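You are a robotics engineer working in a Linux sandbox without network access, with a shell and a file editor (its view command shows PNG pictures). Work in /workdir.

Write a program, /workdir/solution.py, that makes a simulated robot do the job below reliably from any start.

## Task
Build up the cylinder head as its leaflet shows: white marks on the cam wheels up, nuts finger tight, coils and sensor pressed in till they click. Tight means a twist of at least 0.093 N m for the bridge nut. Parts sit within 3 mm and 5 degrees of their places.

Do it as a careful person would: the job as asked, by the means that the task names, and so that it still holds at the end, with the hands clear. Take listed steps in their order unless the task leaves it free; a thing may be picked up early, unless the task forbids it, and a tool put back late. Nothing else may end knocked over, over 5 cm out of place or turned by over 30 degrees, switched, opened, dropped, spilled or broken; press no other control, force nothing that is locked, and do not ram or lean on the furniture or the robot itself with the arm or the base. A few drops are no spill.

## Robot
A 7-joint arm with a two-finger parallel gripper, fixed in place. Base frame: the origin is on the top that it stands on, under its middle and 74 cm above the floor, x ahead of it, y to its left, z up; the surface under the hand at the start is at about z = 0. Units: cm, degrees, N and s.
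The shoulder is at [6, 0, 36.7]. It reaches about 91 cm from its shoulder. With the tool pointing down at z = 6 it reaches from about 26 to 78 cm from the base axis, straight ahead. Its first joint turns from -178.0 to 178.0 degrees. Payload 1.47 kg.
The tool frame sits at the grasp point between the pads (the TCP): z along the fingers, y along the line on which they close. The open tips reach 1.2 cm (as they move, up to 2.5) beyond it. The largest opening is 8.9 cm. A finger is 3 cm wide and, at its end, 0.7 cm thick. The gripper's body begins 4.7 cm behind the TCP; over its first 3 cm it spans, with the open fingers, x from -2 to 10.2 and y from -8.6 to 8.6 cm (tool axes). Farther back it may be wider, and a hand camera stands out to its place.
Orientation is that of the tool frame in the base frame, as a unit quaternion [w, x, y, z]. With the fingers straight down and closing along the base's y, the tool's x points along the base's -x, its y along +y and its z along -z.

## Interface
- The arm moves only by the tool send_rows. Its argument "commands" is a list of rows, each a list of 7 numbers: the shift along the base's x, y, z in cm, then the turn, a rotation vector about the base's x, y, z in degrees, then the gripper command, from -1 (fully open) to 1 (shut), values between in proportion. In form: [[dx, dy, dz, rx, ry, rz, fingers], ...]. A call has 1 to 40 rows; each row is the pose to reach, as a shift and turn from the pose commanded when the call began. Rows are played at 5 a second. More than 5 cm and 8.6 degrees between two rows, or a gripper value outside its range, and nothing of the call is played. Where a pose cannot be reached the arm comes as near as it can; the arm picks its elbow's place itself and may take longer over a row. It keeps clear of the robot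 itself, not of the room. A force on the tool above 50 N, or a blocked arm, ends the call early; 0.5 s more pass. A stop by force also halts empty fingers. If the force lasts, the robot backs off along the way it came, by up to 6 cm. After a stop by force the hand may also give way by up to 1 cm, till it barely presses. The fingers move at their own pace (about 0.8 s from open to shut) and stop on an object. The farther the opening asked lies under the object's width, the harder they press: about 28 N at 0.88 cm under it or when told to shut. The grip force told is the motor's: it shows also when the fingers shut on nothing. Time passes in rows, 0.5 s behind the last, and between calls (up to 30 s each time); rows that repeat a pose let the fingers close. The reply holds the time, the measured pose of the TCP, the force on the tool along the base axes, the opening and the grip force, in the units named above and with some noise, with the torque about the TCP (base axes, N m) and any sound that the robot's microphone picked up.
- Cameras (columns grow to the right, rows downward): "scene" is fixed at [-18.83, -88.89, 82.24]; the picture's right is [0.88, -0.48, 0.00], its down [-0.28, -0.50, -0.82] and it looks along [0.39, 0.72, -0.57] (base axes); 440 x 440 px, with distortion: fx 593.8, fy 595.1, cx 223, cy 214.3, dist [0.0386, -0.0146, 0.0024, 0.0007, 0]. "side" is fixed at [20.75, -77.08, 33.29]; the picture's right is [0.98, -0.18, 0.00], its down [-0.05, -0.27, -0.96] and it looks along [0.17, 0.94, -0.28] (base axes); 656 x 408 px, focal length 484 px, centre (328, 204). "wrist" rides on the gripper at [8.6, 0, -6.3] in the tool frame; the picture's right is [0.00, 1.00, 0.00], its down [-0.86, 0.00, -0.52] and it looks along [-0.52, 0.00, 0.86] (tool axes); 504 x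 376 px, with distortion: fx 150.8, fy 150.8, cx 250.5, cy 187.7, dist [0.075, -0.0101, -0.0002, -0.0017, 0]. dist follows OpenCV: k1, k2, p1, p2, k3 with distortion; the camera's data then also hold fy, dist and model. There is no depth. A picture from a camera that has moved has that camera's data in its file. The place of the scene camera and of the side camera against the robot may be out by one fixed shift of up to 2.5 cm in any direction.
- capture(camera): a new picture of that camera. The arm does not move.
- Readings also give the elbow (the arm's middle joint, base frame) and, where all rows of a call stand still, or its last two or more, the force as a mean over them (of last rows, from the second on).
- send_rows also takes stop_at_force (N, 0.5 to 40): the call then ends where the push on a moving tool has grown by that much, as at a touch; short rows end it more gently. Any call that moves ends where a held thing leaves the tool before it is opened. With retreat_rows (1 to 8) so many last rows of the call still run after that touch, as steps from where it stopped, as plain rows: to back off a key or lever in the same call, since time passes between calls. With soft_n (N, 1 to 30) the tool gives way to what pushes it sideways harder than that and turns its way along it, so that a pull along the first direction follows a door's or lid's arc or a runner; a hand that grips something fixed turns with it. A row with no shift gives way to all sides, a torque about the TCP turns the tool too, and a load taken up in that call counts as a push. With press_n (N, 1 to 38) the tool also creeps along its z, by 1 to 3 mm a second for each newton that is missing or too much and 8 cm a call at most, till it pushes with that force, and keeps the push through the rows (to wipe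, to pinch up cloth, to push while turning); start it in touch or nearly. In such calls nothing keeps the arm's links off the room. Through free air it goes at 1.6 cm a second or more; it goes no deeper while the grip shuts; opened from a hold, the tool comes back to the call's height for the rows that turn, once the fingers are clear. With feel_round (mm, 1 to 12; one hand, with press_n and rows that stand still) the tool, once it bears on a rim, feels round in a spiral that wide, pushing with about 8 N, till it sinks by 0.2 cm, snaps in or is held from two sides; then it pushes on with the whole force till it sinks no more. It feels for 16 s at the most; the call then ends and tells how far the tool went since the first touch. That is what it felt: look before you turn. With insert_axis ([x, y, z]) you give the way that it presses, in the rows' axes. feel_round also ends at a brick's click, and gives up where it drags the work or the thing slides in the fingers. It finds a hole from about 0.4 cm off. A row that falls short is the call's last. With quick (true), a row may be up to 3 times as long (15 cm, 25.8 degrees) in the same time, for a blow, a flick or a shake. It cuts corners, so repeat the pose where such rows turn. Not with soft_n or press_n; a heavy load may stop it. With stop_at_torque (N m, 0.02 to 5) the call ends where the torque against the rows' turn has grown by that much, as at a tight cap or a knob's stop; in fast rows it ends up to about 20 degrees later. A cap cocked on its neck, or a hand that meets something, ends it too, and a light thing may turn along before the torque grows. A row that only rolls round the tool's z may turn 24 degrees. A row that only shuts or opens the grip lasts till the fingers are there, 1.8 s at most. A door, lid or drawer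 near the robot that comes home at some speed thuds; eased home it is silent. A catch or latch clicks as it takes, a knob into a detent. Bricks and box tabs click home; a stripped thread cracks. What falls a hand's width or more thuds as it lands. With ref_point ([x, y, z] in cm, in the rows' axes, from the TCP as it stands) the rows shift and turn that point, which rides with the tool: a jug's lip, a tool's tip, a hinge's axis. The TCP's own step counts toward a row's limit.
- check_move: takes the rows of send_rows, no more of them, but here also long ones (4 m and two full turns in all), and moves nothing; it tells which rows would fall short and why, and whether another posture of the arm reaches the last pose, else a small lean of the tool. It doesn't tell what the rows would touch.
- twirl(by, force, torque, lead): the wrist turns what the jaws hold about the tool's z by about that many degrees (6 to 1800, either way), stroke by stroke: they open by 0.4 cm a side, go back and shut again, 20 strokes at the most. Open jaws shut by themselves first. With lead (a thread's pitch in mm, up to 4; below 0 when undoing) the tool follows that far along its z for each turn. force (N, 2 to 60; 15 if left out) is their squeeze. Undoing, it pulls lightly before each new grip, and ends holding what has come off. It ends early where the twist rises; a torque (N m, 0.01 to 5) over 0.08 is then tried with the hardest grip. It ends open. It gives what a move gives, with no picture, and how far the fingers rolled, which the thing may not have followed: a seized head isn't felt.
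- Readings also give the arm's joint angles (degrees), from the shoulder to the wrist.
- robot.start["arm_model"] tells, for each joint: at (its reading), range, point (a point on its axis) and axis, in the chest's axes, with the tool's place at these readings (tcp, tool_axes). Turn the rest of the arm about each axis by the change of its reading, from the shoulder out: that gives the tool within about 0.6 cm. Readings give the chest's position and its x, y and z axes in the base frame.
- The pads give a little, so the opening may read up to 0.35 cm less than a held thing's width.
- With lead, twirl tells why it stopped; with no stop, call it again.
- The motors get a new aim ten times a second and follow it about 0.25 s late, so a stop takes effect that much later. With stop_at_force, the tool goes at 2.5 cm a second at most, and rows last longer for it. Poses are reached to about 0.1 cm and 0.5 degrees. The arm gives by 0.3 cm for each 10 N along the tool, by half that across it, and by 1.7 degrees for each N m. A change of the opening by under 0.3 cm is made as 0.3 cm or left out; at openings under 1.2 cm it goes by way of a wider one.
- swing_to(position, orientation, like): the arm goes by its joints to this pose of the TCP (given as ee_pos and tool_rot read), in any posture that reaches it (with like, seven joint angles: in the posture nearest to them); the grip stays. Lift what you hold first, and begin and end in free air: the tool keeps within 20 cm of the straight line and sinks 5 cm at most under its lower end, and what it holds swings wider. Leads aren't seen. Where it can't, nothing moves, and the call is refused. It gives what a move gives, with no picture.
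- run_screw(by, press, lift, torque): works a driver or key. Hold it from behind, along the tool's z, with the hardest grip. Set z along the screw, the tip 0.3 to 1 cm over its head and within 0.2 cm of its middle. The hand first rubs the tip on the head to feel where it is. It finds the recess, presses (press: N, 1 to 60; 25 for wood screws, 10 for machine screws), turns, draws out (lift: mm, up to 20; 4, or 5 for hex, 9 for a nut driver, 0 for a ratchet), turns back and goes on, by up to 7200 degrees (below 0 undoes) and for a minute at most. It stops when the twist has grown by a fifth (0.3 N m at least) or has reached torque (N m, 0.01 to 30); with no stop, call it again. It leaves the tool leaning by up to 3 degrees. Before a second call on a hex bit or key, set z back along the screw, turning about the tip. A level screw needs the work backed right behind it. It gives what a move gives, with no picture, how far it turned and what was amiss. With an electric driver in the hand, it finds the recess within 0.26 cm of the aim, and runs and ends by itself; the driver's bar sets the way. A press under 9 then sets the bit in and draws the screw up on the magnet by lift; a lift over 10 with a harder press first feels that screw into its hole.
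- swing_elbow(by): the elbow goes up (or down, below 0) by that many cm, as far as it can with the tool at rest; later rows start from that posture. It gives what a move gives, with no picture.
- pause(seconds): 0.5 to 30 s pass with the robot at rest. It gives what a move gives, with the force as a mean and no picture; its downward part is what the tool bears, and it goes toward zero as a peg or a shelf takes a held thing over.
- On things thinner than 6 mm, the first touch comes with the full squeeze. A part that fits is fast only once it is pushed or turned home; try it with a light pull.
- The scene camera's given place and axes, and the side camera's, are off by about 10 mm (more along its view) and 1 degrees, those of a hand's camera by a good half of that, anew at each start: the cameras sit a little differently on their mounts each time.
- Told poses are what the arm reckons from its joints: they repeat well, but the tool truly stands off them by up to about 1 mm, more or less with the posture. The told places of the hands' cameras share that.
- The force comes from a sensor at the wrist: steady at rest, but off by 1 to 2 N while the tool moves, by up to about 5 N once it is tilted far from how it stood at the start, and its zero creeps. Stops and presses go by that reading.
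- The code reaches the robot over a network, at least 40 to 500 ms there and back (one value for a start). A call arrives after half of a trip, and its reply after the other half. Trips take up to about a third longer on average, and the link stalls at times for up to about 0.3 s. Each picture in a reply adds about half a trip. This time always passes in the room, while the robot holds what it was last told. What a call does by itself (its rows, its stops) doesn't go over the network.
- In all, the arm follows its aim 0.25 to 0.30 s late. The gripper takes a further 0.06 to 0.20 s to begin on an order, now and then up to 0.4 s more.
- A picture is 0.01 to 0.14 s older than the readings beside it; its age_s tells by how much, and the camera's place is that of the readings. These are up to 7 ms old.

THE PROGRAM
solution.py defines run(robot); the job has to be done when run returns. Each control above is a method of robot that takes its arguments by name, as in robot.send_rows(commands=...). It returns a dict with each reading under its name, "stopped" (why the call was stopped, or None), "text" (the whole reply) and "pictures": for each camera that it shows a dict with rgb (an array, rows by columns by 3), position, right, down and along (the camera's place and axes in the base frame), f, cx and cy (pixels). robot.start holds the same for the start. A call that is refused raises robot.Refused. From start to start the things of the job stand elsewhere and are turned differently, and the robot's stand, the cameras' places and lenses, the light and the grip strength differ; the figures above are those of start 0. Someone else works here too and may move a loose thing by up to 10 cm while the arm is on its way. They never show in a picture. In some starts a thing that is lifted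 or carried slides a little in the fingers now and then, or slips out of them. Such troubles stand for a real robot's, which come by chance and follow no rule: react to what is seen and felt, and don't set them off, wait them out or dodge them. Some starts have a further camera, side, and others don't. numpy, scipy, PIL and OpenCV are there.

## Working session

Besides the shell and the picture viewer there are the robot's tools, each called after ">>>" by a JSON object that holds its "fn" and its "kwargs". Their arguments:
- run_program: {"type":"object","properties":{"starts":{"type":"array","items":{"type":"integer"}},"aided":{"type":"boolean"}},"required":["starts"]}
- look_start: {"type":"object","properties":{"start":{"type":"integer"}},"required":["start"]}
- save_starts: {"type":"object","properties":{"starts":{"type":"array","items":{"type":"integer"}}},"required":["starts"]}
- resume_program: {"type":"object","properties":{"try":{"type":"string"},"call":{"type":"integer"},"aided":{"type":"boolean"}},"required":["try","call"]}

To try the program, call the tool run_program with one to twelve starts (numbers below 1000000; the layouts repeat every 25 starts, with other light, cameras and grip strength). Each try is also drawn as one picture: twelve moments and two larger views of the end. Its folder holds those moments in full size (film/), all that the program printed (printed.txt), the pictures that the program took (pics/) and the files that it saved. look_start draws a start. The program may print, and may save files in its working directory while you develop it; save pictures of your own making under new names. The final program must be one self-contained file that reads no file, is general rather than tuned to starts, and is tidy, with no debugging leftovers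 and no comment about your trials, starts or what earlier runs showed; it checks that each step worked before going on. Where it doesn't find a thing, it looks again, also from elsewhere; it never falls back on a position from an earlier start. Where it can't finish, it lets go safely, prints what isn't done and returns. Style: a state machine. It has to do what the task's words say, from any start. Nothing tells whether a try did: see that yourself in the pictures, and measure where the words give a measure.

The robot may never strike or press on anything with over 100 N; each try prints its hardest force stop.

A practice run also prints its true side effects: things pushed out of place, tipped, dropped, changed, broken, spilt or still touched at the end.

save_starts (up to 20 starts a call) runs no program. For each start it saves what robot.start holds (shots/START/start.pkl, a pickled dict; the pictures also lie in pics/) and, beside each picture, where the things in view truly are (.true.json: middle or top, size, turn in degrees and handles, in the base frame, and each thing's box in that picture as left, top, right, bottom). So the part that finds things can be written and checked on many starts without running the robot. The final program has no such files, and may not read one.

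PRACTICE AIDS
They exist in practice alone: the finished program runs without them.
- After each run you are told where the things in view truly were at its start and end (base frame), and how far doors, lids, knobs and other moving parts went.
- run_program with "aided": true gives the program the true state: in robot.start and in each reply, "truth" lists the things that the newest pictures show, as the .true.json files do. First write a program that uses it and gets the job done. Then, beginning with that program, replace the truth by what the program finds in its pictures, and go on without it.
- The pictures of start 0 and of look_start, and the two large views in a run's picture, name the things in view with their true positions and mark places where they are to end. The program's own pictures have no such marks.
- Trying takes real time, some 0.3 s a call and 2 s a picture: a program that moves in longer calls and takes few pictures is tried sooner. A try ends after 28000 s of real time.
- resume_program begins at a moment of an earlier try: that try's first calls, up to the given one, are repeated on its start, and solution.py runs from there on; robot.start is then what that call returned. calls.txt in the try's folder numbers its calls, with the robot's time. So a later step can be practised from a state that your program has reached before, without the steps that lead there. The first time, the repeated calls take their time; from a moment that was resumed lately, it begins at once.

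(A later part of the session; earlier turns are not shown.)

>>> {"fn": "run_program", "kwargs": {"starts": [76,77,78,79,80,81,82,83,84,85], "aided": true}}

```text
start 76: the program ran to its end; ended at 3113 s after 1971 calls; force stops 0; side effects: none; picture: runs/033_start76/film.png
truly, at the start (base frame, cm): cylinder head middle [31.7, 4.0, 6.3], turned -91.0 degrees; bucket tappet middle [26.9, -14.3, 1.3], turned 76.0 degrees; bucket tappet middle [31.1, -25.6, 1.3], turned 17.0 degrees; bucket tappet middle [18.6, -40.6, 1.3], turned -94.0 degrees; bucket tappet middle [7.3, -45.1, 1.3], turned 30.0 degrees; bucket tappet middle [35.4, -19.5, 1.3], turned 69.0 degrees; bucket tappet middle [53.2, -34.1, 1.3], turned 49.0 degrees; bucket tappet middle [26.8, -50.1, 1.3], turned 172.0 degrees; bucket tappet middle [36.5, -48.9, 1.3], turned -63.0 degrees; inlet camshaft middle [31.3, 36.7, 4.0], turned -76.0 degrees; exhaust camshaft middle [40.2, 38.8, 4.0], turned -76.0 degrees; bearing bridge middle [8.0, 25.5, 1.1], turned -94.0 degrees; bearing bridge middle [7.1, 37.1, 1.1], turned -59.0 degrees; bridge nut middle [46.7, -48.3, 0.7], turned -170.0 degrees; bridge nut middle [43.3, -12.3, 0.7], turned 89.0 degrees; bridge nut middle [44.1, -19.7, 0.7], turned 157.0 degrees
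truly, at the end (base frame, cm): cylinder head middle [31.7, 4.0, 6.3], turned -91.0 degrees; bucket tappet middle [35.8, -0.5, 6.7], turned -75.0 degrees; bucket tappet middle [27.6, 8.1, 6.7], turned 125.0 degrees; bucket tappet middle [27.7, 11.9, 6.7], turned 77.0 degrees; bucket tappet middle [36.1, 11.7, 6.7], turned -53.0 degrees; bucket tappet middle [36.1, 7.9, 6.7], turned 64.0 degrees; bucket tappet middle [27.4, -0.3, 6.7], turned 152.0 degrees; bucket tappet middle [27.5, 3.5, 6.7], turned -86.0 degrees; bucket tappet middle [35.9, 3.3, 6.7], turned 3.0 degrees; inlet camshaft middle [27.6, 7.8, 9.6], turned -91.0 degrees; exhaust camshaft middle [36.0, 7.6, 9.6], turned -91.0 degrees; bearing bridge middle [31.6, -3.8, 10.7], turned -91.0 degrees; bearing bridge middle [32.1, 15.2, 10.7], turned -91.0 degrees; bridge nut middle [38.6, 15.0, 12.4], turned -138.0 degrees; bridge nut middle [38.1, -4.0, 12.4], turned 77.0 degrees; bridge nut middle [25.4, 15.3, 12.4], turned 151.0 degrees
insert: the tappet slid in the fingers
drag: the bridge was drawn out, to be gripped
pick: the coil is not where it was
The cylinder head is built up.

start 77: the program ran to its end; ended at 3158 s after 1712 calls; force stops 0; side effects: none; picture: runs/033_start77/film.png
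truly, at the start (base frame, cm): cylinder head middle [35.1, 4.5, 6.3], turned -45.0 degrees; bucket tappet middle [45.4, -7.6, 1.3], turned -143.0 degrees; bucket tappet middle [54.3, -6.1, 1.3], turned 136.0 degrees; bucket tappet middle [69.3, -20.4, 1.3], turned -164.0 degrees; bucket tappet middle [34.8, -16.4, 1.3], turned 101.0 degrees; bucket tappet middle [53.8, 7.1, 1.3], turned -29.0 degrees; bucket tappet middle [58.0, -9.4, 1.3], turned 35.0 degrees; bucket tappet middle [65.7, -33.2, 1.3], turned -113.0 degrees; bucket tappet middle [82.3, -21.6, 1.3], turned -108.0 degrees; inlet camshaft middle [6.0, 31.1, 4.0], turned -29.0 degrees; exhaust camshaft middle [10.5, 39.2, 4.0], turned -29.0 degrees; bearing bridge middle [17.8, 11.8, 1.1], turned 124.0 degrees; bearing bridge middle [20.3, 47.4, 1.1], turned 55.0 degrees; bridge nut middle [57.4, -38.6, 0.7], turned 20.0 degrees; bridge nut middle [83.9, -12.2, 0.7], turned -146.0 degrees; bridge nut middle [51.4, -2.6, 0.7], turned 94.0 degrees
truly, at the end (base frame, cm): cylinder head middle [35.1, 4.5, 6.3], turned -45.0 degrees; bucket tappet middle [26.6, 7.0, 6.7], turned -142.0 degrees; bucket tappet middle [29.4, 4.3, 6.7], turned 29.0 degrees; bucket tappet middle [38.6, 7.0, 6.7], turned 18.0 degrees; bucket tappet middle [35.3, 10.2, 6.7], turned -48.0 degrees; bucket tappet middle [32.6, 12.9, 6.7], turned -6.0 degrees; bucket tappet middle [32.6, 1.1, 6.7], turned 141.0 degrees; bucket tappet middle [35.3, -1.6, 6.7], turned -121.0 degrees; bucket tappet middle [41.3, 4.3, 6.7], turned -145.0 degrees; inlet camshaft middle [29.5, 4.1, 9.6], turned -45.0 degrees; exhaust camshaft middle [35.6, 10.0, 9.6], turned -45.0 degrees; bearing bridge middle [17.8, 11.8, 1.1], turned 124.0 degrees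; bearing bridge middle [27.2, 12.4, 10.7], turned 135.0 degrees; bridge nut middle [57.4, -38.6, 0.7], turned 20.0 degrees; bridge nut middle [83.9, -12.2, 0.7], turned -146.0 degrees; bridge nut middle [51.4, -2.6, 0.7], turned 94.0 degrees
pick: the tappet is not where it was
drag: the bridge was drawn out, to be gripped
drag: the bridge was drawn out, to be gripped
drag: the hand was stopped on its way down: stopped in row 6: the force on the tool changed by as much as was asked; the commanded pose now lies on the row's line, as far along as the tool got
drag: the bridge was drawn out, to be gripped
drag: the bridge was drawn out, to be gripped
drag: the bridge was drawn out, to be gripped
drag: the bridge was drawn out, to be gripped
drag: the hand was stopped on its way down: stopped in row 7: the force on the tool changed by as much as was asked; the commanded pose now lies on the row's line, as far along as the tool got
drag: the bridge was drawn out, to be gripped
drag: the bridge was drawn out, to be gripped
drag: the bridge was drawn out, to be gripped
drag: the bridge was drawn out, to be gripped
drag: the hand was stopped on its way down: stopped in row 7: the force on the tool changed by as much as was asked; the commanded pose now lies on the row's line, as far along as the tool got
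drag: the bridge was drawn out, to be gripped
drag: the bridge was drawn out, to be gripped
drag: the bridge was drawn out, to be gripped
drag: the hand was stopped on its way down: stopped in row 7: the force on the tool changed by as much as was asked; the commanded pose now lies on the row's line, as far along as the tool got
drag: the bridge was drawn out, to be gripped
drag: the bridge was drawn out, to be gripped
drag: the bridge was drawn out, to be gripped
drag: the bridge was drawn out, to be gripped
Not done: not fitted: bridge, nut, nut, nut, nut, coil, coil, sensor

start 78: the program ran to its end; ended at 3268 s after 1859 calls; force stops 0; side effects: none; picture: runs/033_start78/film.png
truly, at the start (base frame, cm): cylinder head middle [25.6, 18.9, 6.3], turned -88.0 degrees; bucket tappet middle [56.9, -12.8, 1.3], turned 141.0 degrees; bucket tappet middle [23.7, -34.4, 1.3], turned -10.0 degrees; bucket tappet middle [32.6, -17.1, 1.3], turned 71.0 degrees; bucket tappet middle [31.9, -9.8, 1.3], turned 103.0 degrees; bucket tappet middle [50.0, -13.2, 1.3], turned -116.0 degrees; bucket tappet middle [45.1, -36.9, 1.3], turned -9.0 degrees; bucket tappet middle [8.5, -23.8, 1.3], turned -5.0 degrees; bucket tappet middle [39.5, 0.7, 1.3], turned 127.0 degrees; inlet camshaft middle [33.6, 48.0, 4.0], turned -90.0 degrees; exhaust camshaft middle [42.8, 48.0, 4.0], turned -90.0 degrees; bearing bridge middle [1.2, 44.3, 1.1], turned -78.0 degrees; bearing bridge middle [20.8, 38.1, 1.1], turned 91.0 degrees; bridge nut middle [44.3, 17.0, 0.7], turned -79.0 degrees; bridge nut middle [40.5, -3.7, 0.7], turned 176.0 degrees; bridge nut middle [36.2, -11.4, 0.7], turned -20.0 degrees
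truly, at the end (base frame, cm): cylinder head middle [25.5, 18.9, 6.3], turned -88.0 degrees; bucket tappet middle [21.1, 26.5, 6.7], turned 157.0 degrees; bucket tappet middle [21.4, 18.2, 6.7], turned 145.0 degrees; bucket tappet middle [21.4, 14.3, 6.7], turned -169.0 degrees; bucket tappet middle [29.5, 26.8, 6.7], turned -33.0 degrees; bucket tappet middle [29.7, 18.4, 6.7], turned 21.0 degrees; bucket tappet middle [21.2, 22.7, 6.7], turned -47.0 degrees; inlet camshaft middle [21.2, 22.4, 9.6], turned -88.0 degrees; exhaust camshaft middle [29.6, 22.7, 9.6], turned -88.0 degrees; bearing bridge middle [25.2, 30.1, 10.7], turned 92.0 degrees; bearing bridge middle [25.7, 11.1, 10.7], turned 92.0 degrees; bridge nut middle [18.6, 29.9, 12.4], turned -147.0 degrees; bridge nut middle [31.8, 30.3, 12.4], turned -126.0 degrees; bridge nut middle [19.2, 10.9, 12.4], turned -107.0 degrees; bridge nut middle [32.3, 11.3, 12.4], turned 36.0 degrees; ignition coil middle [25.6, 16.4, 9.6], turned 30.0 degrees
The cylinder head is built up.

start 79: the program ran to its end; ended at 2827 s after 1813 calls; force stops 0; side effects: none; picture: runs/033_start79/film.png
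truly, at the start (base frame, cm): cylinder head middle [28.0, 13.3, 6.3], turned -90.0 degrees; bucket tappet middle [35.0, -14.9, 1.3], turned -53.0 degrees; bucket tappet middle [50.9, -14.7, 1.3], turned -90.0 degrees; bucket tappet middle [31.7, -3.2, 1.3], turned -121.0 degrees; bucket tappet middle [35.4, -28.8, 1.3], turned -170.0 degrees; bucket tappet middle [42.0, 0.7, 1.3], turned -27.0 degrees; bucket tappet middle [22.9, -40.8, 1.3], turned 174.0 degrees; bucket tappet middle [36.7, -35.1, 1.3], turned -141.0 degrees; bucket tappet middle [33.2, -21.6, 1.3], turned 4.0 degrees; inlet camshaft middle [36.4, 50.4, 4.0], turned -90.0 degrees; exhaust camshaft middle [55.3, 57.1, 2.3], turned 59.0 degrees; bearing bridge middle [6.9, 41.5, 1.1], turned -104.0 degrees; bearing bridge middle [27.8, 38.6, 1.1], turned 9.0 degrees; bridge nut middle [42.1, 18.4, 0.7], turned -71.0 degrees; bridge nut middle [18.4, -38.6, 0.7], turned 32.0 degrees; bridge nut middle [33.1, -16.9, 0.7], turned 50.0 degrees
truly, at the end (base frame, cm): cylinder head middle [28.0, 13.3, 6.3], turned -90.0 degrees; bucket tappet middle [23.8, 8.9, 6.7], turned 164.0 degrees; bucket tappet middle [32.2, 17.3, 6.7], turned 67.0 degrees; bucket tappet middle [32.2, 8.9, 6.7], turned -126.0 degrees; bucket tappet middle [23.8, 21.1, 6.7], turned -109.0 degrees; bucket tappet middle [23.8, 12.7, 6.7], turned 33.0 degrees; bucket tappet middle [32.2, 21.2, 6.7], turned 21.0 degrees; bucket tappet middle [23.7, 17.3, 6.7], turned 48.0 degrees; bucket tappet middle [32.2, 12.7, 6.7], turned 1.0 degrees; inlet camshaft middle [23.8, 17.0, 9.6], turned -90.0 degrees; exhaust camshaft middle [32.2, 17.0, 9.6], turned -90.0 degrees; bearing bridge middle [27.9, 24.6, 10.7], turned 90.0 degrees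; bearing bridge middle [28.0, 5.5, 10.7], turned -90.0 degrees; bridge nut middle [34.6, 5.5, 12.4], turned -46.0 degrees; bridge nut middle [21.4, 24.5, 12.4], turned 121.0 degrees; bridge nut middle [34.6, 24.5, 12.4], turned 37.0 degrees
The cylinder head is built up.

start 80: the program ran to its end; ended at 1843 s after 1225 calls; force stops 0; side effects: none; picture: runs/033_start80/film.png
truly, at the start (base frame, cm): cylinder head middle [28.0, 28.3, 6.3], turned -90.0 degrees; bucket tappet middle [20.0, 12.5, 1.3], turned -76.0 degrees; bucket tappet middle [32.7, 7.9, 1.3], turned -74.0 degrees; bucket tappet middle [17.6, -19.8, 1.3], turned 91.0 degrees; bucket tappet middle [35.1, 2.1, 1.3], turned -107.0 degrees; bucket tappet middle [40.8, 18.5, 1.3], turned -87.0 degrees; bucket tappet middle [27.5, 0.0, 2.3], turned 90.0 degrees; bucket tappet middle [23.5, -21.0, 1.3], turned -34.0 degrees; bucket tappet middle [42.4, 13.5, 1.3], turned -91.0 degrees; inlet camshaft middle [29.8, 60.6, 2.3], turned 88.0 degrees; exhaust camshaft middle [42.8, 68.2, 4.0], turned -83.0 degrees; bearing bridge middle [17.0, 53.4, 1.1], turned -136.0 degrees; bearing bridge middle [13.9, 73.1, 1.1], turned 59.0 degrees; bridge nut middle [59.4, 5.5, 0.7], turned 12.0 degrees; bridge nut middle [25.8, 12.5, 0.7], turned -125.0 degrees; bridge nut middle [51.4, -14.7, 0.7], turned -78.0 degrees
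truly, at the end (base frame, cm): cylinder head middle [28.0, 28.3, 6.3], turned -90.0 degrees; bucket tappet middle [32.2, 23.9, 6.7], turned 64.0 degrees; bucket tappet middle [32.2, 32.3, 6.7], turned 34.0 degrees; bucket tappet middle [32.2, 27.7, 6.7], turned 134.0 degrees; bucket tappet middle [23.8, 32.3, 6.7], turned -13.0 degrees; bucket tappet middle [23.8, 36.1, 6.7], turned -135.0 degrees; bucket tappet middle [23.8, 23.9, 6.7], turned 152.0 degrees; bucket tappet middle [23.8, 27.7, 6.7], turned 1.0 degrees; bucket tappet middle [32.2, 36.1, 6.7], turned -112.0 degrees; inlet camshaft middle [23.8, 32.1, 9.6], turned -90.0 degrees; exhaust camshaft middle [32.2, 32.1, 9.6], turned -90.0 degrees; bearing bridge middle [13.3, 62.4, 1.1], turned 45.0 degrees; bearing bridge middle [28.0, 39.5, 10.7], turned 90.0 degrees; bridge nut middle [59.4, 5.5, 0.7], turned 12.0 degrees; bridge nut middle [25.8, 12.5, 0.7], turned -125.0 degrees; bridge nut middle [51.4, -14.7, 0.7], turned -78.0 degrees
pick: the inlet camshaft lies differently
insert: the inlet camshaft slid in the fingers
pick: the arm was stopped: stopped in row 4: the held thing left the tool; the commanded pose is now the measured one
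examine: what looked like a bridge is none
drag: the bridge lies differently
drag: the bridge was not felt
drag: the bridge was not felt
drag: the bridge lies differently
drag: the bridge was drawn out, to be gripped
choose: the bridge cannot be taken to its seat
choose: the bridge cannot be taken to its seat
drag: the bridge lies differently
drag: the bridge was drawn out, to be gripped
choose: the bridge cannot be taken to its seat
Not done: not fitted: bridge, nut, nut, nut, nut, coil, coil, sensor

start 81: the program ran to its end; ended at 3716 s after 2351 calls; force stops 0; side effects: none; picture: runs/033_start81/film.png
truly, at the start (base frame, cm): cylinder head middle [28.0, 8.3, 6.3], turned -90.0 degrees; bucket tappet middle [37.6, -8.0, 1.3], turned 97.0 degrees; bucket tappet middle [34.1, -27.3, 1.3], turned 127.0 degrees; bucket tappet middle [34.7, -18.7, 1.3], turned 111.0 degrees; bucket tappet middle [14.7, -27.4, 1.3], turned -53.0 degrees; bucket tappet middle [43.5, 18.3, 1.3], turned -17.0 degrees; bucket tappet middle [42.7, 10.9, 1.3], turned 42.0 degrees; bucket tappet middle [30.4, -38.9, 1.3], turned -10.0 degrees; bucket tappet middle [18.6, -8.9, 1.3], turned -151.0 degrees; inlet camshaft middle [10.2, 30.0, 2.3], turned 4.0 degrees; exhaust camshaft middle [53.6, 48.0, 2.2], turned 96.0 degrees; bearing bridge middle [18.5, 46.5, 1.1], turned 150.0 degrees; bearing bridge middle [32.7, 25.6, 1.1], turned 95.0 degrees; bridge nut middle [49.6, -15.2, 0.7], turned 155.0 degrees; bridge nut middle [31.1, -7.1, 0.7], turned 10.0 degrees; bridge nut middle [15.1, -37.7, 0.7], turned -171.0 degrees
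truly, at the end (base frame, cm): cylinder head middle [28.0, 8.3, 6.3], turned -90.0 degrees; bucket tappet middle [32.2, 7.7, 6.7], turned 12.0 degrees; bucket tappet middle [32.2, 16.1, 6.7], turned -153.0 degrees; bucket tappet middle [23.8, 7.7, 6.7], turned -179.0 degrees; bucket tappet middle [23.8, 3.9, 6.7], turned -70.0 degrees; bucket tappet middle [23.8, 16.1, 6.7], turned -61.0 degrees; bucket tappet middle [23.8, 12.3, 6.7], turned 27.0 degrees; bucket tappet middle [32.2, 12.3, 6.7], turned -55.0 degrees; bucket tappet middle [32.2, 3.9, 6.7], turned -16.0 degrees; inlet camshaft middle [23.8, 11.9, 9.6], turned -90.0 degrees; exhaust camshaft middle [32.2, 11.9, 9.6], turned -90.0 degrees; bearing bridge middle [28.0, 19.5, 10.7], turned 90.0 degrees; bearing bridge middle [27.9, 0.5, 10.7], turned 90.0 degrees; bridge nut middle [34.6, 0.5, 12.4], turned -177.0 degrees; bridge nut middle [21.4, 0.5, 12.4], turned 30.0 degrees; bridge nut middle [21.4, 19.5, 12.4], turned 168.0 degrees
pick: the tappet is not where it was
pick: the tappet is not where it was
set_down: the hand was stopped on its way down: stopped in row 6: the force on the tool changed by as much as was asked; the commanded pose now lies on the row's line, as far along as the tool got
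pick: the coil has something in the fingers' way
The cylinder head is built up.

start 82: the program ran to its end; ended at 3812 s after 2558 calls; force stops 0; side effects: none; picture: runs/033_start82/film.png
truly, at the start (base frame, cm): cylinder head middle [24.6, 19.1, 6.3], turned -83.0 degrees; bucket tappet middle [40.0, 8.7, 1.3], turned 130.0 degrees; bucket tappet middle [34.5, -1.6, 1.3], turned 143.0 degrees; bucket tappet middle [21.5, -10.0, 2.3], turned 143.0 degrees; bucket tappet middle [32.5, -34.4, 1.3], turned -15.0 degrees; bucket tappet middle [34.1, -9.5, 1.3], turned -175.0 degrees; bucket tappet middle [57.1, -4.5, 1.3], turned -69.0 degrees; bucket tappet middle [34.1, -21.4, 1.3], turned -12.0 degrees; bucket tappet middle [8.6, -24.1, 1.3], turned -174.0 degrees; inlet camshaft middle [14.4, 54.6, 2.3], turned -8.0 degrees; exhaust camshaft middle [42.0, 53.6, 2.9], turned -171.0 degrees; bearing bridge middle [14.1, 38.5, 1.1], turned 111.0 degrees; bearing bridge middle [5.9, 45.7, 1.1], turned 97.0 degrees; bridge nut middle [48.4, -15.6, 0.7], turned -74.0 degrees; bridge nut middle [41.0, 0.4, 0.7], turned -99.0 degrees; bridge nut middle [39.5, -26.0, 0.7], turned 51.0 degrees
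truly, at the end (base frame, cm): cylinder head middle [24.6, 19.1, 6.3], turned -83.0 degrees; bucket tappet middle [27.8, 27.4, 6.7], turned 126.0 degrees; bucket tappet middle [20.5, 18.0, 6.7], turned 177.0 degrees; bucket tappet middle [21.0, 14.2, 6.7], turned -106.0 degrees; bucket tappet middle [19.5, 26.4, 6.7], turned 109.0 degrees; bucket tappet middle [28.3, 23.6, 6.7], turned -74.0 degrees; bucket tappet middle [19.9, 22.6, 6.7], turned 42.0 degrees; bucket tappet middle [29.3, 15.2, 6.7], turned -22.0 degrees; bucket tappet middle [28.8, 19.0, 6.7], turned -131.0 degrees; inlet camshaft middle [20.0, 22.3, 9.6], turned -83.0 degrees; exhaust camshaft middle [28.3, 23.2, 9.6], turned -83.0 degrees; bearing bridge middle [25.5, 11.4, 10.7], turned -83.0 degrees; bearing bridge middle [23.2, 30.3, 10.7], turned -83.0 degrees; bridge nut middle [16.7, 29.4, 12.4], turned 15.0 degrees; bridge nut middle [29.8, 31.0, 12.4], turned 90.0 degrees; bridge nut middle [32.1, 12.2, 12.4], turned -61.0 degrees
carry: the arm was stopped: the held thing left the tool; the commanded pose is now the measured one
pick: the nut is not where it was
start_nut: the nut's thread did not take
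insert: the nut did not go in
insert: the nut did not go in
carry: the arm was stopped: the held thing left the tool; the commanded pose is now the measured one
The cylinder head is built up.

start 83: the program ran to its end; ended at 3256 s after 2007 calls; force stops 0; side effects: none; picture: runs/033_start83/film.png
truly, at the start (base frame, cm): cylinder head middle [31.0, 7.9, 6.3], turned -91.0 degrees; bucket tappet middle [34.4, -43.2, 1.3], turned 121.0 degrees; bucket tappet middle [15.9, -16.4, 2.3], turned 94.0 degrees; bucket tappet middle [30.9, -36.8, 1.3], turned -47.0 degrees; bucket tappet middle [22.9, -45.4, 1.3], turned -117.0 degrees; bucket tappet middle [18.2, -36.2, 1.3], turned 88.0 degrees; bucket tappet middle [52.7, -15.5, 1.3], turned -46.0 degrees; bucket tappet middle [32.0, -28.6, 1.3], turned -123.0 degrees; bucket tappet middle [54.4, -36.7, 1.3], turned 5.0 degrees; inlet camshaft middle [33.5, 37.1, 4.0], turned -87.0 degrees; exhaust camshaft middle [53.7, 49.7, 2.3], turned 106.0 degrees; bearing bridge middle [11.7, 49.2, 1.1], turned 17.0 degrees; bridge nut middle [44.0, -7.9, 0.7], turned -63.0 degrees; bridge nut middle [35.6, -9.7, 0.7], turned 38.0 degrees; bridge nut middle [50.1, -34.9, 0.7], turned -91.0 degrees; bridge nut middle [12.8, -35.6, 0.7], turned -103.0 degrees
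truly, at the end (base frame, cm): cylinder head middle [31.0, 7.9, 6.3], turned -92.0 degrees; bucket tappet middle [35.2, 7.1, 6.7], turned -13.0 degrees; bucket tappet middle [35.1, 3.4, 6.7], turned -139.0 degrees; bucket tappet middle [27.0, 15.8, 6.7], turned 98.0 degrees; bucket tappet middle [35.4, 11.7, 6.7], turned 59.0 degrees; bucket tappet middle [27.0, 12.0, 6.7], turned 115.0 degrees; bucket tappet middle [26.8, 7.4, 6.7], turned 8.0 degrees; bucket tappet middle [35.4, 15.6, 6.7], turned -100.0 degrees; bucket tappet middle [26.7, 3.6, 6.7], turned 123.0 degrees; inlet camshaft middle [26.9, 11.6, 9.6], turned -92.0 degrees; exhaust camshaft middle [35.3, 11.4, 9.6], turned -92.0 degrees; bearing bridge middle [31.3, 19.0, 10.7], turned 88.0 degrees; bearing bridge middle [30.9, 0.0, 10.7], turned -92.0 degrees; bridge nut middle [24.2, 0.2, 12.4], turned 175.0 degrees; bridge nut middle [37.4, -0.1, 12.4], turned 98.0 degrees; bridge nut middle [37.9, 18.9, 12.4], turned 169.0 degrees
pick: the coil is not where it was
pick: the coil is not where it was
insert: the coil slid in the fingers
insert: the coil slid in the fingers
The cylinder head is built up.

start 84: the program ran to its end; ended at 4248 s after 2947 calls; force stops 0; side effects: none; picture: runs/033_start84/film.png
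truly, at the start (base frame, cm): cylinder head middle [28.0, 23.3, 6.3], turned -90.0 degrees; bucket tappet middle [42.8, 14.7, 1.3], turned 60.0 degrees; bucket tappet middle [34.5, 3.9, 1.3], turned -15.0 degrees; bucket tappet middle [14.6, 9.2, 1.3], turned 163.0 degrees; bucket tappet middle [31.0, -28.3, 1.3], turned 113.0 degrees; bucket tappet middle [58.6, -1.0, 1.3], turned 81.0 degrees; bucket tappet middle [35.6, -22.1, 1.3], turned 58.0 degrees; bucket tappet middle [33.7, -4.4, 1.3], turned 73.0 degrees; bucket tappet middle [36.6, -29.9, 1.3], turned 131.0 degrees; inlet camshaft middle [19.4, 41.7, 2.3], turned -178.0 degrees; exhaust camshaft middle [49.4, 58.6, 2.8], turned -160.0 degrees; bearing bridge middle [2.5, 59.2, 1.1], turned -52.0 degrees; bearing bridge middle [22.4, 58.7, 1.1], turned -15.0 degrees; bridge nut middle [25.3, -23.6, 0.7], turned 175.0 degrees; bridge nut middle [7.9, -20.6, 0.7], turned 128.0 degrees; bridge nut middle [47.7, -24.6, 0.7], turned 151.0 degrees
truly, at the end (base frame, cm): cylinder head middle [28.0, 23.3, 6.3], turned -90.0 degrees; bucket tappet middle [32.2, 31.1, 6.7], turned 174.0 degrees; bucket tappet middle [32.2, 22.7, 6.7], turned 6.0 degrees; bucket tappet middle [32.2, 18.9, 6.7], turned 134.0 degrees; bucket tappet middle [23.8, 27.3, 6.7], turned -18.0 degrees; bucket tappet middle [23.8, 22.7, 6.7], turned 116.0 degrees; bucket tappet middle [32.2, 27.3, 6.7], turned 62.0 degrees; bucket tappet middle [23.8, 18.9, 6.7], turned 170.0 degrees; bucket tappet middle [23.8, 31.1, 6.7], turned 167.0 degrees; inlet camshaft middle [23.8, 27.0, 9.6], turned -90.0 degrees; exhaust camshaft middle [32.2, 27.0, 9.6], turned -90.0 degrees; bearing bridge middle [28.0, 34.5, 10.7], turned -90.0 degrees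; bearing bridge middle [28.0, 15.5, 10.7], turned -90.0 degrees; bridge nut middle [34.6, 34.5, 12.4], turned -134.0 degrees; bridge nut middle [21.4, 15.5, 12.4], turned -154.0 degrees; bridge nut middle [34.6, 15.5, 12.4], turned 113.0 degrees
carry: the arm was stopped: the held thing left the tool; the commanded pose is now the measured one
pick: the arm was stopped: stopped in row 4: the held thing left the tool; the commanded pose is now the measured one
recover: the arm was stopped: stopped in row 1: the held thing left the tool; the commanded pose is now the measured one
pick: the arm was stopped: stopped in row 4: the held thing left the tool; the commanded pose is now the measured one
pick: the coil seems to have been moved
examine: the hand was stopped on its way down: stopped in row 16: the force on the tool changed by as much as was asked; the commanded pose now lies on the row's line, as far along as the tool got
drag: the sensor was drawn out, to be gripped
drag: the sensor was drawn out, to be gripped
insert: the sensor did not go in
insert: the sensor did not go in
insert: the sensor did not go in
insert: the sensor did not go in
insert: the sensor did not go in
insert: the sensor did not go in
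The cylinder head is built up.

start 85: the program ran to its end; ended at 3280 s after 1890 calls; force stops 1, the hardest at 50 N; side effects: none; picture: runs/033_start85/film.png
truly, at the start (base frame, cm): cylinder head middle [46.9, 14.3, 6.3], turned -135.0 degrees; bucket tappet middle [32.1, 24.9, 1.3], turned -76.0 degrees; bucket tappet middle [34.1, -5.5, 1.3], turned 42.0 degrees; bucket tappet middle [42.7, -4.6, 1.3], turned 69.0 degrees; bucket tappet middle [17.0, -21.6, 1.3], turned 123.0 degrees; bucket tappet middle [27.6, -13.8, 1.3], turned -78.0 degrees; bucket tappet middle [10.3, -20.3, 1.3], turned 44.0 degrees; bucket tappet middle [31.5, -10.1, 1.3], turned -160.0 degrees; bucket tappet middle [30.2, 18.5, 1.3], turned 121.0 degrees; inlet camshaft middle [70.1, 41.1, 2.3], turned 45.0 degrees; exhaust camshaft middle [81.9, 28.4, 4.0], turned -135.0 degrees; bearing bridge middle [54.0, 55.1, 1.1], turned -32.0 degrees; bearing bridge middle [33.0, 39.0, 1.1], turned 123.0 degrees; bridge nut middle [35.1, -28.2, 0.7], turned 20.0 degrees; bridge nut middle [38.4, -23.9, 0.7], turned 4.0 degrees; bridge nut middle [37.3, -3.0, 0.7], turned 128.0 degrees
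truly, at the end (base frame, cm): cylinder head middle [46.9, 14.4, 6.3], turned -135.0 degrees; bucket tappet middle [55.4, 16.9, 6.7], turned -160.0 degrees; bucket tappet middle [52.7, 14.2, 6.7], turned -15.0 degrees; bucket tappet middle [49.5, 22.9, 6.7], turned 168.0 degrees; bucket tappet middle [40.8, 14.3, 6.7], turned -128.0 degrees; bucket tappet middle [49.4, 11.0, 6.7], turned -105.0 degrees; bucket tappet middle [46.7, 8.3, 6.7], turned 168.0 degrees; bucket tappet middle [43.5, 17.0, 6.7], turned 45.0 degrees; bucket tappet middle [46.8, 20.2, 6.7], turned 159.0 degrees; inlet camshaft middle [46.6, 20.0, 9.6], turned -135.0 degrees; exhaust camshaft middle [52.5, 14.0, 9.6], turned -135.0 degrees; bearing bridge middle [41.3, 8.9, 10.7], turned 45.0 degrees; bearing bridge middle [54.9, 22.3, 10.7], turned 45.0 degrees; bridge nut middle [50.2, 27.0, 12.4], turned 73.0 degrees; bridge nut middle [46.0, 4.2, 12.4], turned -19.0 degrees; bridge nut middle [36.7, 13.6, 12.4], turned 107.0 degrees
pick: the tappet is not where it was
The cylinder head is built up.
```

```bash
cd /workdir; ls runs/033_start77 | head -30; grep -n -E '^!|DRAG|drag|touch|plan' runs/033_start77/log.txt | tail -80 | cut -c1-220
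```

```text
calls.txt
check486.pkl
check552.pkl
exam1005.pkl
exam1059.pkl
exam1113.pkl
exam1181.pkl
exam1235.pkl
exam1289.pkl
exam1343.pkl
exam1411.pkl
exam1465.pkl
exam1519.pkl
exam1587.pkl
exam1641.pkl
exam1695.pkl
exam195.pkl
exam829.pkl
exam883.pkl
exam951.pkl
film
film.png
hand108.pkl
hand113.pkl
hand117.pkl
hand121.pkl
hand214.pkl
hand219.pkl
hand223.pkl
hand227.pkl
301:  plan drag bridge [17.91 11.82 1.07] [2.68 6.47 0.00] 50
302:DRAG #951 t1655 cpu89 m234
305:  touch [-0.09 0.09 -0.07] [-0.10 0.00 1.30]
306:  dragged [2.62 6.49 -1.54] [0.40 -0.30 1.50] None
307:! drag: the bridge was drawn out, to be gripped
317:  plan drag bridge [17.91 11.84 1.07] [2.68 6.47 0.00] 50
318:DRAG #1005 t1762 cpu96 m234
321:  touch [-0.03 -0.02 -0.04] [0.20 0.30 1.40]
322:  dragged [2.64 6.47 -1.71] [0.60 0.00 1.40] None
323:! drag: the bridge was drawn out, to be gripped
333:  plan drag bridge [17.91 11.84 1.07] [2.68 6.47 0.00] 50
334:DRAG #1059 t1867 cpu103 m234
337:  touch [-0.00 0.06 0.01] [0.00 0.20 1.40]
338:  dragged [2.69 6.42 -1.61] [0.80 -0.20 1.30] None
339:! drag: the bridge was drawn out, to be gripped
349:  plan drag bridge [17.91 11.81 1.07] [2.68 6.47 0.00] 50
350:DRAG #1113 t1973 cpu110 m234
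353:! drag: the hand was stopped on its way down: stopped in row 7: the force on the tool changed by as much as was asked; the commanded pose now lies on the row's line, as far along as the tool got
356:  plan drag bridge [17.90 12.02 1.07] [2.68 6.47 0.00] 50
357:DRAG #1129 t2007 cpu116 m234
360:  touch [0.01 0.04 -0.01] [1.00 0.10 1.10]
361:  dragged [2.63 6.43 -1.62] [0.90 0.00 1.10] None
362:! drag: the bridge was drawn out, to be gripped
372:  plan drag bridge [17.91 11.84 1.07] [2.68 6.47 0.00] 50
373:DRAG #1181 t2108 cpu123 m234
376:  touch [-0.04 -0.01 0.04] [0.20 -0.20 2.60]
377:  dragged [2.73 6.41 -1.38] [0.70 0.10 1.60] None
378:! drag: the bridge was drawn out, to be gripped
388:  plan drag bridge [17.91 11.84 1.07] [2.68 6.47 0.00] 50
389:DRAG #1235 t2214 cpu130 m234
392:  touch [0.04 0.01 0.15] [-0.30 0.20 3.10]
393:  dragged [2.66 6.53 -1.32] [0.60 0.10 1.60] None
394:! drag: the bridge was drawn out, to be gripped
404:  plan drag bridge [17.94 11.83 1.07] [2.68 6.47 0.00] 50
405:DRAG #1289 t2318 cpu137 m234
408:  touch [0.06 0.08 0.06] [0.30 0.10 2.30]
409:  dragged [2.69 6.51 -1.41] [1.00 -0.10 1.60] None
410:! drag: the bridge was drawn out, to be gripped
420:  plan drag bridge [17.92 11.82 1.07] [2.68 6.47 0.00] 50
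421:DRAG #1343 t2424 cpu144 m234
424:! drag: the hand was stopped on its way down: stopped in row 7: the force on the tool changed by as much as was asked; the commanded pose now lies on the row's line, as far along as the tool got
427:  plan drag bridge [17.89 12.01 1.08] [2.68 6.47 0.00] 50
428:DRAG #1359 t2458 cpu149 m234
431:  touch [0.00 0.01 0.02] [0.90 0.20 1.60]
432:  dragged [2.67 6.44 -1.45] [0.90 0.20 1.90] None
433:! drag: the bridge was drawn out, to be gripped
443:  plan drag bridge [17.91 11.81 1.07] [2.68 6.47 0.00] 50
444:DRAG #1411 t2559 cpu157 m234
447:  touch [-0.01 0.04 -0.00] [-0.10 0.60 2.60]
448:  dragged [2.65 6.47 -1.54] [1.00 0.10 1.40] None
449:! drag: the bridge was drawn out, to be gripped
459:  plan drag bridge [17.92 11.83 1.07] [2.68 6.47 0.00] 50
460:DRAG #1465 t2665 cpu164 m234
463:  touch [0.01 0.05 0.03] [0.40 1.40 2.50]
464:  dragged [2.68 6.49 -1.38] [0.70 0.60 1.90] None
465:! drag: the bridge was drawn out, to be gripped
475:  plan drag bridge [17.91 11.84 1.07] [2.68 6.47 0.00] 50
476:DRAG #1519 t2770 cpu172 m234
479:! drag: the hand was stopped on its way down: stopped in row 7: the force on the tool changed by as much as was asked; the commanded pose now lies on the row's line, as far along as the tool got
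482:  plan drag bridge [17.88 12.00 1.07] [2.68 6.47 0.00] 50
483:DRAG #1535 t2804 cpu177 m234
486:  touch [-0.04 0.04 -0.01] [0.40 0.60 1.40]
487:  dragged [2.62 6.49 -1.51] [1.00 0.40 1.50] None
488:! drag: the bridge was drawn out, to be gripped
498:  plan drag bridge [17.91 11.82 1.07] [2.68 6.47 0.00] 50
499:DRAG #1587 t2905 cpu185 m234
502:  touch [-0.07 0.06 -0.04] [0.70 0.70 2.10]
503:  dragged [2.60 6.48 -1.51] [1.40 0.40 1.70] None
504:! drag: the bridge was drawn out, to be gripped
514:  plan drag bridge [17.91 11.85 1.07] [2.68 6.47 0.00] 50
515:DRAG #1641 t3011 cpu193 m234
518:  touch [-0.04 -0.02 -0.06] [1.40 0.60 2.30]
519:  dragged [2.72 6.42 -1.39] [1.40 0.50 1.80] None
520:! drag: the bridge was drawn out, to be gripped
530:  plan drag bridge [17.94 11.84 1.07] [2.68 6.47 0.00] 50
531:DRAG #1695 t3119 cpu200 m234
534:  touch [0.05 0.01 -0.00] [1.10 1.00 1.70]
535:  dragged [2.71 6.46 -1.31] [1.20 0.80 1.70] None
536:! drag: the bridge was drawn out, to be gripped
538:! Not done: not fitted: bridge, nut, nut, nut, nut, coil, coil, sensor
```

```bash
cd /workdir; cat src/64_plans.py; cat dev/log.py
```

```text
# ---------------------------------------------------------------------------------------------------------
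# Deciding how a part gets to its seat
# ---------------------------------------------------------------------------------------------------------

EASY_COST, STAGING_COST = 3.0, 1.5


@dataclass
class Stage:
    """A way to put a part down: it is let go at `pose`, `height` above the bench, and settles in `rest`."""
    rest: Rest
    pose: np.ndarray
    height: float


@dataclass
class Transfer:
    """Picks a part up at one place and takes it to another: its seat or, to be gripped anew, a spot on the bench."""
    thing: Thing
    grip: Grip
    start: Place
    end: Place
    cost: float
    stage: Stage = None


@dataclass
class Touch:
    """Sets the shut finger tips on a part and, for a drag, draws them along by `offset`."""
    thing: Thing
    tool: np.ndarray
    lane: Lane
    offset: np.ndarray
    way_out: Lane


def source_place(scene, thing, *ignored):
    lift = max(thing.rest.enclosed - thing.pose[2, 3], 0.0) + (2.2 if thing.kind in CAMS else 0.8)
    return Place(thing.kind, thing.pose, scene.obstacles(thing, *ignored), lift)


def seat_place(scene, seat, thing):
    return Place(seat.kind, moved(scene.head.pose @ seat.pose, seat.release * Z), scene.obstacles(thing),
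                 seat.entry - seat.release + 1.0, seat.kind is NUT)


@lru_cache(maxsize=None)
def stages_of(kind):
    """The ways to put a part down, the ones that leave it most nearly upright first.

    Where the fingers would touch the bench first, it is let go just above it, or on an edge from which it tips
    onto its face.
    """
    stages, tips = [], {BRIDGE: (35.0, -35.0), NUT: (35.0,)}.get(kind, ())
    for rest in sorted([kind.rests[0], *kind.upsets], key=lambda rest: -round(rest.pose[2, 2], 2)):
        for height, roll in itertools.product((0.0, 0.5, 1.0), (0.0, *tips)):
            pose = turn(X, roll) @ rest.pose
            foot = kind.solids[0].at(pose)
            stages.append(Stage(rest, moved(pose, (height + (foot.extent[2] - foot.pose[2, 3]) * bool(roll)) * Z), height))
    return stages


def free_spots(scene, thing, count):
    """Spots of the bench in easy reach with room for the thing and the hand, the best first."""
    spots, near = scene.area.spots(2.5), (thing.middle + scene.head.middle) / 2 * [1, 1, 0]
    radius = length(spots - SHOULDER * X)
    spots, radius = spots[(radius > 27) & (radius < 64)], radius[(radius > 27) & (radius < 64)]
    solids = scene.obstacles(thing) + STAND
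    low = np.minimum(clearance(spots[:, None] + Z, 0.0, solids, 20), scene.area.depth(spots) - 3)
    high = clearance(spots[:, None] + 10 * Z, 0.0, solids, 20)
    scores = 0.5 * np.minimum(low - thing.kind.size, 6) + 0.2 * high - length(spots - near) / 25 - np.abs(radius - 44) / 10
    return spots[low > 3.5][apart(spots[low > 3.5], scores[low > 3.5], 9.0, count)]


def staging_frames(scene, thing, stage, spot):
    """Frames on the bench, turned every way, that put the stage at the spot with room round the part."""
    kind = thing.kind
    yaws = np.arange(0.0, 360, 360 if kind.is_round and abs(stage.pose[2, 2]) > 0.99 else 45)
    frames = moved(turn(Z, heading(spot - SHOULDER) + yaws) @ shift(*-apply(stage.pose, kind.middle)[:2]), spot)
    room = ball_room(frames @ stage.pose, kind.balls, scene.obstacles(thing) + STAND)
    return frames[(room > 1.0) & (scene.area.depth(apply(frames @ stage.pose, kind.balls[:, :3])).min(-1) > 3)]


def usable(kind, pose, grips):
    """The grips with which the hand keeps above the bench at that pose of the part."""
    place = Place(kind, pose, [])
    return [grip for grip in grips if len(place.choices(grip))]


def onward_cost(scene, thing, pose, seat, limit):
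    """What it costs to take a part on from a pose: to its seat, or else to a stage that leaves it more upright."""
    kind, obstacles = thing.kind, scene.obstacles(thing)
    start, grips = Place(kind, pose, obstacles), usable(kind, pose, grips_of(kind))
    cost = best_grip(start, seat, [grip for grip in grips if grip.fits], limit)[1]
    for stage in stages_of(kind):
        if np.isinf(cost) and stage.rest.pose[2, 2] > pose[2, 2] + 0.1:
            suited = usable(kind, stage.pose, grips)
            for frame in staging_frames(scene, thing, stage, apply(pose, kind.middle) * [1, 1, 0])[::2] if suited else ():
                cost = min(cost, best_grip(start, Place(kind, frame @ stage.pose, obstacles), suited, min(cost, limit))[1])
            cost += STAGING_COST
    return cost


def staged_transfer(scene, thing, start, grips, seat):
    """The best transfer, with one of the grips, to a place from which the part can be taken on to its seat (if any)."""
    kind, obstacles, spots = thing.kind, scene.obstacles(thing), free_spots(scene, thing, 4)
    grips = usable(kind, start.pose, grips) if start else grips
    for stage in stages_of(kind):
        suited = usable(kind, stage.pose, grips)
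        for spot in spots if suited else ():
            best, limit = None, np.inf
            for frame in staging_frames(scene, thing, stage, spot):
                place = Place(kind, frame @ stage.pose, obstacles)
                grip, cost = best_grip(start or place, place, suited, limit)
                if grip and seat:
                    cost = max(cost, onward_cost(scene, thing, frame @ stage.rest.pose, seat, limit))
                if cost < limit:
                    best, limit = Transfer(thing, grip, start, place, cost + STAGING_COST + 2 * stage.height, stage), cost
                if cost < EASY_COST:
                    break
            if best:
                return best
    return None


def tool_turns():
    """The tool pointing down, turned every way, upright and leaning."""
    lean, toward, roll = product([20.0, 35.0, 50.0], np.arange(0.0, 360.0, 30.0), [0.0, 90.0, 180.0, 270.0])
    return np.r_[SPINS, turn(Z, toward) @ turn(Y, lean) @ turn(Z, roll)] @ POINTING_DOWN


def fingertip_poses(points):
    """Tool poses whose shut tips are just over one of the points."""
    turns = tool_turns()
    corners = apply(turns, lattice(BOTH * PAD_HALF_WIDTH, BOTH * 0.7, tip_reach(0.0)))
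    lowest = corners[..., 2:] < corners[..., 2:].min(1, keepdims=True) + 0.01
    return moved(turns, points[:, None] + 0.4 * Z - (corners * lowest).sum(1) / lowest.sum(1)).reshape(-1, 4, 4)


def touches(scene, thing, points, offsets):
    """Ways to touch the thing at one of the points and to move on by one of the offsets, the best first."""
    place, tools = Place(thing.kind, thing.pose, scene.obstacles(thing)), fingertip_poses(points)
    costs = np.repeat(length(points - thing.middle), len(tools) // len(points)) / 6
    room = np.minimum(hand_room(moved(tools, -0.6 * Z), 0.0, place.obstacles + [BENCH]), hand_room(tools, 0.0, place.own) + 1.0)
    for visit in place.visits(tools, 0.0, room, 30, costs):
        for offset in offsets:
            line = along([visit.tool, moved(visit.tool, offset)], 1.0)
            track = follow(visit.joints, line[::2]) if hand_room(line, 0.0, place.obstacles).min() > 0 else None
            if track is not None and arm_room(track, place.obstacles + [BENCH]).min() > 0:
                way_out = Place(thing.kind, moved(thing.pose, offset), place.obstacles).lane(line[-1], track[-1], 0.0, NO_LOAD)
                if way_out:
                    yield Touch(thing, visit.tool, visit.lane, offset, way_out)


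def wheel_visits(scene, cam, opening):
    """Visits that put the open fingers round a fitted camshaft's wheel, best with the camera on its outer side."""
    place = Place(cam.kind, cam.pose, scene.obstacles(cam))
    tools = cam.pose @ np.array([grip.tool for grip in WHEEL_RIM.grips()])
    room = np.minimum(*(hand_room(tools, gap, place.obstacles) for gap in (opening, WHEEL_RIM.width)))
    return place.visits(tools, opening, room, 10, 1.0 * (tools[:, :3, 0] @ cam.pose[:3, 0] > 0))


def drag(scene, thing):
    """A way to draw the thing along the bench to where it has more room round it, or None."""
    solids, centres = scene.obstacles(thing) + STAND, apply(thing.pose, thing.kind.balls[:, :3])
    offsets = np.r_[ring(4.0, 0, 16), ring(7.0, 0, 16)]
    poses = moved(thing.pose, np.r_[[0 * X], offsets])
    middles = apply(poses, thing.kind.middle)
    radius = length((middles - SHOULDER)[:, :2])
    freedom = (sum(clearance(middles[:, None] + height * Z, 0.0, solids, 9.0) for height in (1, 8))
               - np.maximum(26 - radius, 0) - 2 * np.maximum(radius - 66, 0))
    swept = ball_room(moved(thing.pose, offsets * spread(0, 1, 0.125)[:, None, None]), thing.kind.balls, solids)
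    allowed = (swept.min(0) > np.minimum(swept[0], 0.3) - 0.15) & (scene.area.depth(middles[1:]) > thing.kind.size + 2)
    gains = np.where(allowed, freedom[1:] - freedom[0], 0.0)
    tops = centres + thing.kind.balls[:, 3:] * Z
    points = tops[apart(tops, tops[:, 2] - 0.01 * length(tops - thing.middle), 1.8, 9)]
    return next(touches(scene, thing, points, offsets[np.argsort(-gains)[:min(np.sum(gains > 1), 6)]]), None)


def plan_for(scene, seat, regripping):
    """The next step toward filling the seat: a Transfer, a Touch, or None.

    Once `regripping` has begun, any way straight to the seat is taken, however awkward.
    """
    grips, end = grips_of(seat.kind), seat_place(scene, seat, None)
    fitting = [grip for grip in grips if grip.fits]
    parts = sorted(scene.parts(seat.kind), key=lambda thing: abs(length(thing.middle - SHOULDER * X) - 42))
    starts, best = {thing: source_place(scene, thing) for thing in parts}, None
    for thing, start in starts.items():
        grip, cost = best_grip(start, end, fitting, best.cost if best else np.inf)
        best = Transfer(thing, grip, start, end, cost) if grip else best
        if cost < EASY_COST:
            return best
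    for thing, start in starts.items():
        if not best or best.cost > EASY_COST + STAGING_COST and not regripping:
            detour = staged_transfer(scene, thing, start, grips, end)
            best = detour if detour and (not best or detour.cost < best.cost) else best
        if best:
            return best
    for thing in parts:
        for other in scene.loose:
            if (not best and other is not thing and other.kind in SECTIONS
                    and ball_room(thing.pose, thing.kind.balls, other.solids) < 5
                    and any(map(source_place(scene, thing, other).way, grips))):
                best = staged_transfer(scene, other, source_place(scene, other), grips_of(other.kind), None)
    return best or next(filter(None, (drag(scene, thing) for thing in parts)), None)


import pickle, time, os, copy
def fmt(a):
    if isinstance(a,np.ndarray): return '['+' '.join(f'{x:.2f}' if abs(x)<20 else f'{x:.1f}' for x in a.ravel())+']'
    return f'{a:.2f}' if isinstance(a,(float,np.floating)) else str(a)
import builtins, resource
def log(*a):
    with open('log.txt','a') as f: builtins.print(*map(fmt,a),file=f)
def print(*a): log('!',*a); builtins.print(*a,flush=True)
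def log_tail(job): return ' '.join(l for l in job.arm.robot.last['text'].split('\n') if 'rolled' in l)[:150]
def log_truth(job,thing):
    T=[t for t in job.arm.robot.truth if thing.kind.name.split()[-1] in t['name'] and 'board' not in t['name'] and 'rack' not in t['name'] and 'tray' not in t['name'] and not (thing.kind is BRIDGE and 'nut' in t['name']) and not('camshaft' in t['name'] and thing.kind.name!=t['name'])]
    if not T: return ''
    mid=thing.middle if thing.kind is not HEAD else apply(thing.pose,[1.7,0,6.25])
    t=min(T,key=lambda t:length(t['centre']-mid)); return 'T'+fmt(t['centre']-mid)+f"t{t.get('tilt')}"
def log_tilt(thing):
    T=[t for t in Counting.me.truth if t['name']==thing.kind.name]; return f"tilt{T[0].get('tilt')}" if T else ''
def log_views(job,tag,views): pickle.dump(snapshot(job,views=[pack(v) for v in views],seat=SEATS.index(job.seat),truth=job.arm.robot.truth),open(f'{tag}{job.arm.robot.n}.pkl','wb'))
def log_examined(job,thing,seen,views):
    log('  examined',seen.kind.name,len(views),'tilt',angle_between(seen.pose[:3,2],Z),'score',seen.score,seen.middle,log_truth(job,seen))
    pickle.dump(snapshot(job,views=[pack(v) for v in views],far=[pack(v) for v in job.quest.views[:8]],kind=thing.kind.name,pose=thing.pose,seen=seen.pose),open(f'exam{job.arm.robot.n}.pkl','wb'))
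class Counting:
    def __init__(s,robot): Counting.me=s; s.r=robot; s.n=0; s.t=0; s.pics=0; s.Refused=robot.Refused; s.start=robot.start; s.last=robot.start; s.truth=[]; s.truths={}
    def __getattr__(s,name):
        def f(**kw):
            try: r=getattr(s.r,name)(**kw)
            except s.Refused as e: log('    refused',name,str(e)[:170]); raise
            s.n+=1; s.t=r.get('time_s',s.t)
            if 'ee_pos' in r: s.last=r
            if name=='capture' and r.get('truth'):
                s.truth=r['truth']; s.truth=s.truth['things'] if isinstance(s.truth,dict) and 'things' in s.truth else s.truth
                with open('truth.pkl','ab') as g: pickle.dump((s.n,s.truth),g)
            if 'heard' in r.get('text',''): log('   ',[l for l in r['text'].split('\n') if 'heard' in l],name,s.n)
            if re.search('left the|limit|block',r.get('stopped') or '') or r.get('stopped') and not kw.get('stop_at_force') and not kw.get('feel_round') and name!='twirl': log('    stopped',name,s.n,r['stopped'][:150],np.array(r.get('ee_pos')),r.get('finger_gap'))
            if name=='check_move' and r.get('would fall short'): log('    check_move:',r['text'][:260].replace('\n',' '))
            return r
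        return f
def pack(v): return dict(rgb=v.rgb,told=v.told,focal=v.focal,centre=v.centre,lens=v.lens,gap=v.gap)
_init=View.__init__
def _view(s,picture,camera,gap): _init(s,picture,camera,gap); s.gap=gap
View.__init__=_view
def things_of(sc): 
    f=lambda t:(t.kind.name,t.pose,t.score,(t.rest.pose,t.rest.slack,t.rest.enclosed) if t.rest else 0)
    return dict(head=f(sc.head),leaflet=f(sc.leaflet),loose=[f(t) for t in sc.loose],fitted={SEATS.index(s):f(t) for s,t in sc.fitted.items()},area=sc.area.hull.points[sc.area.hull.vertices])
def snapshot(job,**more):
    c=job.arm.camera; return dict(scene=things_of(job.scene),mount=c.mount,correction=c.correction,gains=c.gains,opening=job.arm.opening,**more)
def log_state(job,state):
    r=job.arm.robot; log(f'{state.name} #{r.n} t{r.t:.0f} cpu{time.process_time():.0f} m{resource.getrusage(0).ru_maxrss//1024}')
    if state is State.CHOOSE: pickle.dump(snapshot(job,quest=job.quest and (job.quest.kind.name,job.quest.spot,job.quest.rounds)),open(f'state{r.n}.pkl','wb'))
def log_scene(job,views):
    sc=job.scene; log('  scene',len(views),' '.join(f"{k.name[:3]}:{min([t.score for t in sc.parts(k)]+[1]):.2f}"+(f'(-{sc.missing(k)})' if sc.missing(k) else '') for k in STOCK))
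    pickle.dump(snapshot(job,views=[pack(v) for v in views]),open(f'views{job.arm.robot.n}.pkl','wb'))
def log_plan(job):
    p=job.plan; lean=lambda T:round(angle_between(T[:3,2],-Z))
    if isinstance(p,Touch): log('  plan drag',p.thing.kind.name,p.thing.middle,p.offset,lean(p.tool)); return
    log('  plan',SEATS.index(job.seat),p.thing.kind.name,p.thing.middle,f'STAGE t{angle_between(p.stage.pose[:3,2],Z):.0f} h{p.stage.height}' if p.stage else '',p.cost,'w',p.grip.width,'lean',lean(p.start.way(p.grip).tool),lean(p.end.way(p.grip).tool))
def log_hand(job,view,tag):
    kind=job.plan.thing.kind; frame=view.tool@shift(z=1.5); out=[]; prior=view.tool@inverse(job.grip.tool)
    out=[fit_edges(Thing(kind,prior),[view],[0.05,0.05,0,0,0,0],frame)]
    if tag=='now':
        p=pose_in_fingers(Thing(kind,prior),view)
        if not np.allclose(p,prior): out+=['SLID',apply(p,kind.middle)-apply(prior,kind.middle),turn_between(prior,p)]
    log('  hand',tag,job.arm.robot.n,*out,job.arm.gap,log_truth(job,Thing(kind,prior)))
    pickle.dump(snapshot(job,kind=kind.name,grip=job.grip.tool,width=job.grip.width,gap=job.arm.gap),open(f'hand{job.arm.robot.n}.pkl','wb'))
ALL={k.name:k for k in (HEAD,LEAFLET,*STOCK)}
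def restore(D):
    f=lambda n,p,sc,r:Thing(ALL[n],p,ALL[n].rests[r] if isinstance(r,int) else Rest(*r),sc); S=D['scene']; area=Area(S['area']); area.inset=1.0
    sc=Scene(f(*S['head']),f(*S['leaflet']),area); sc.loose=[f(*t) for t in S['loose']]; sc.fitted={SEATS[k]:f(*t) for k,t in S['fitted'].items()}
    return sc,Camera(D['mount'],D['correction'],D['gains'])
RESUME=None
def run(robot):
    robot=Counting(robot)
    if RESUME is None: return guarded(Job(robot),State.SURVEY)
    D=pickle.load(open(RESUME,'rb')); robot.n=int(RESUME.split('state')[-1][:-4])
    robot.start=dict(robot.r.pause(seconds=.5)); robot.start['pictures']=robot.r.capture(camera='wrist')['pictures']; robot.n+=2
    job=Job(robot); job.scene,job.arm.camera=restore(D); job.arm.opening=D['opening']; q=D.get('quest'); job.quest=Quest(ALL[q[0]],q[1]) if q else None
    guarded(job,State.CHOOSE)
def guarded(job,state):
    try: job.run(state)
    except Exception:
        import traceback; log(traceback.format_exc()); raise
```

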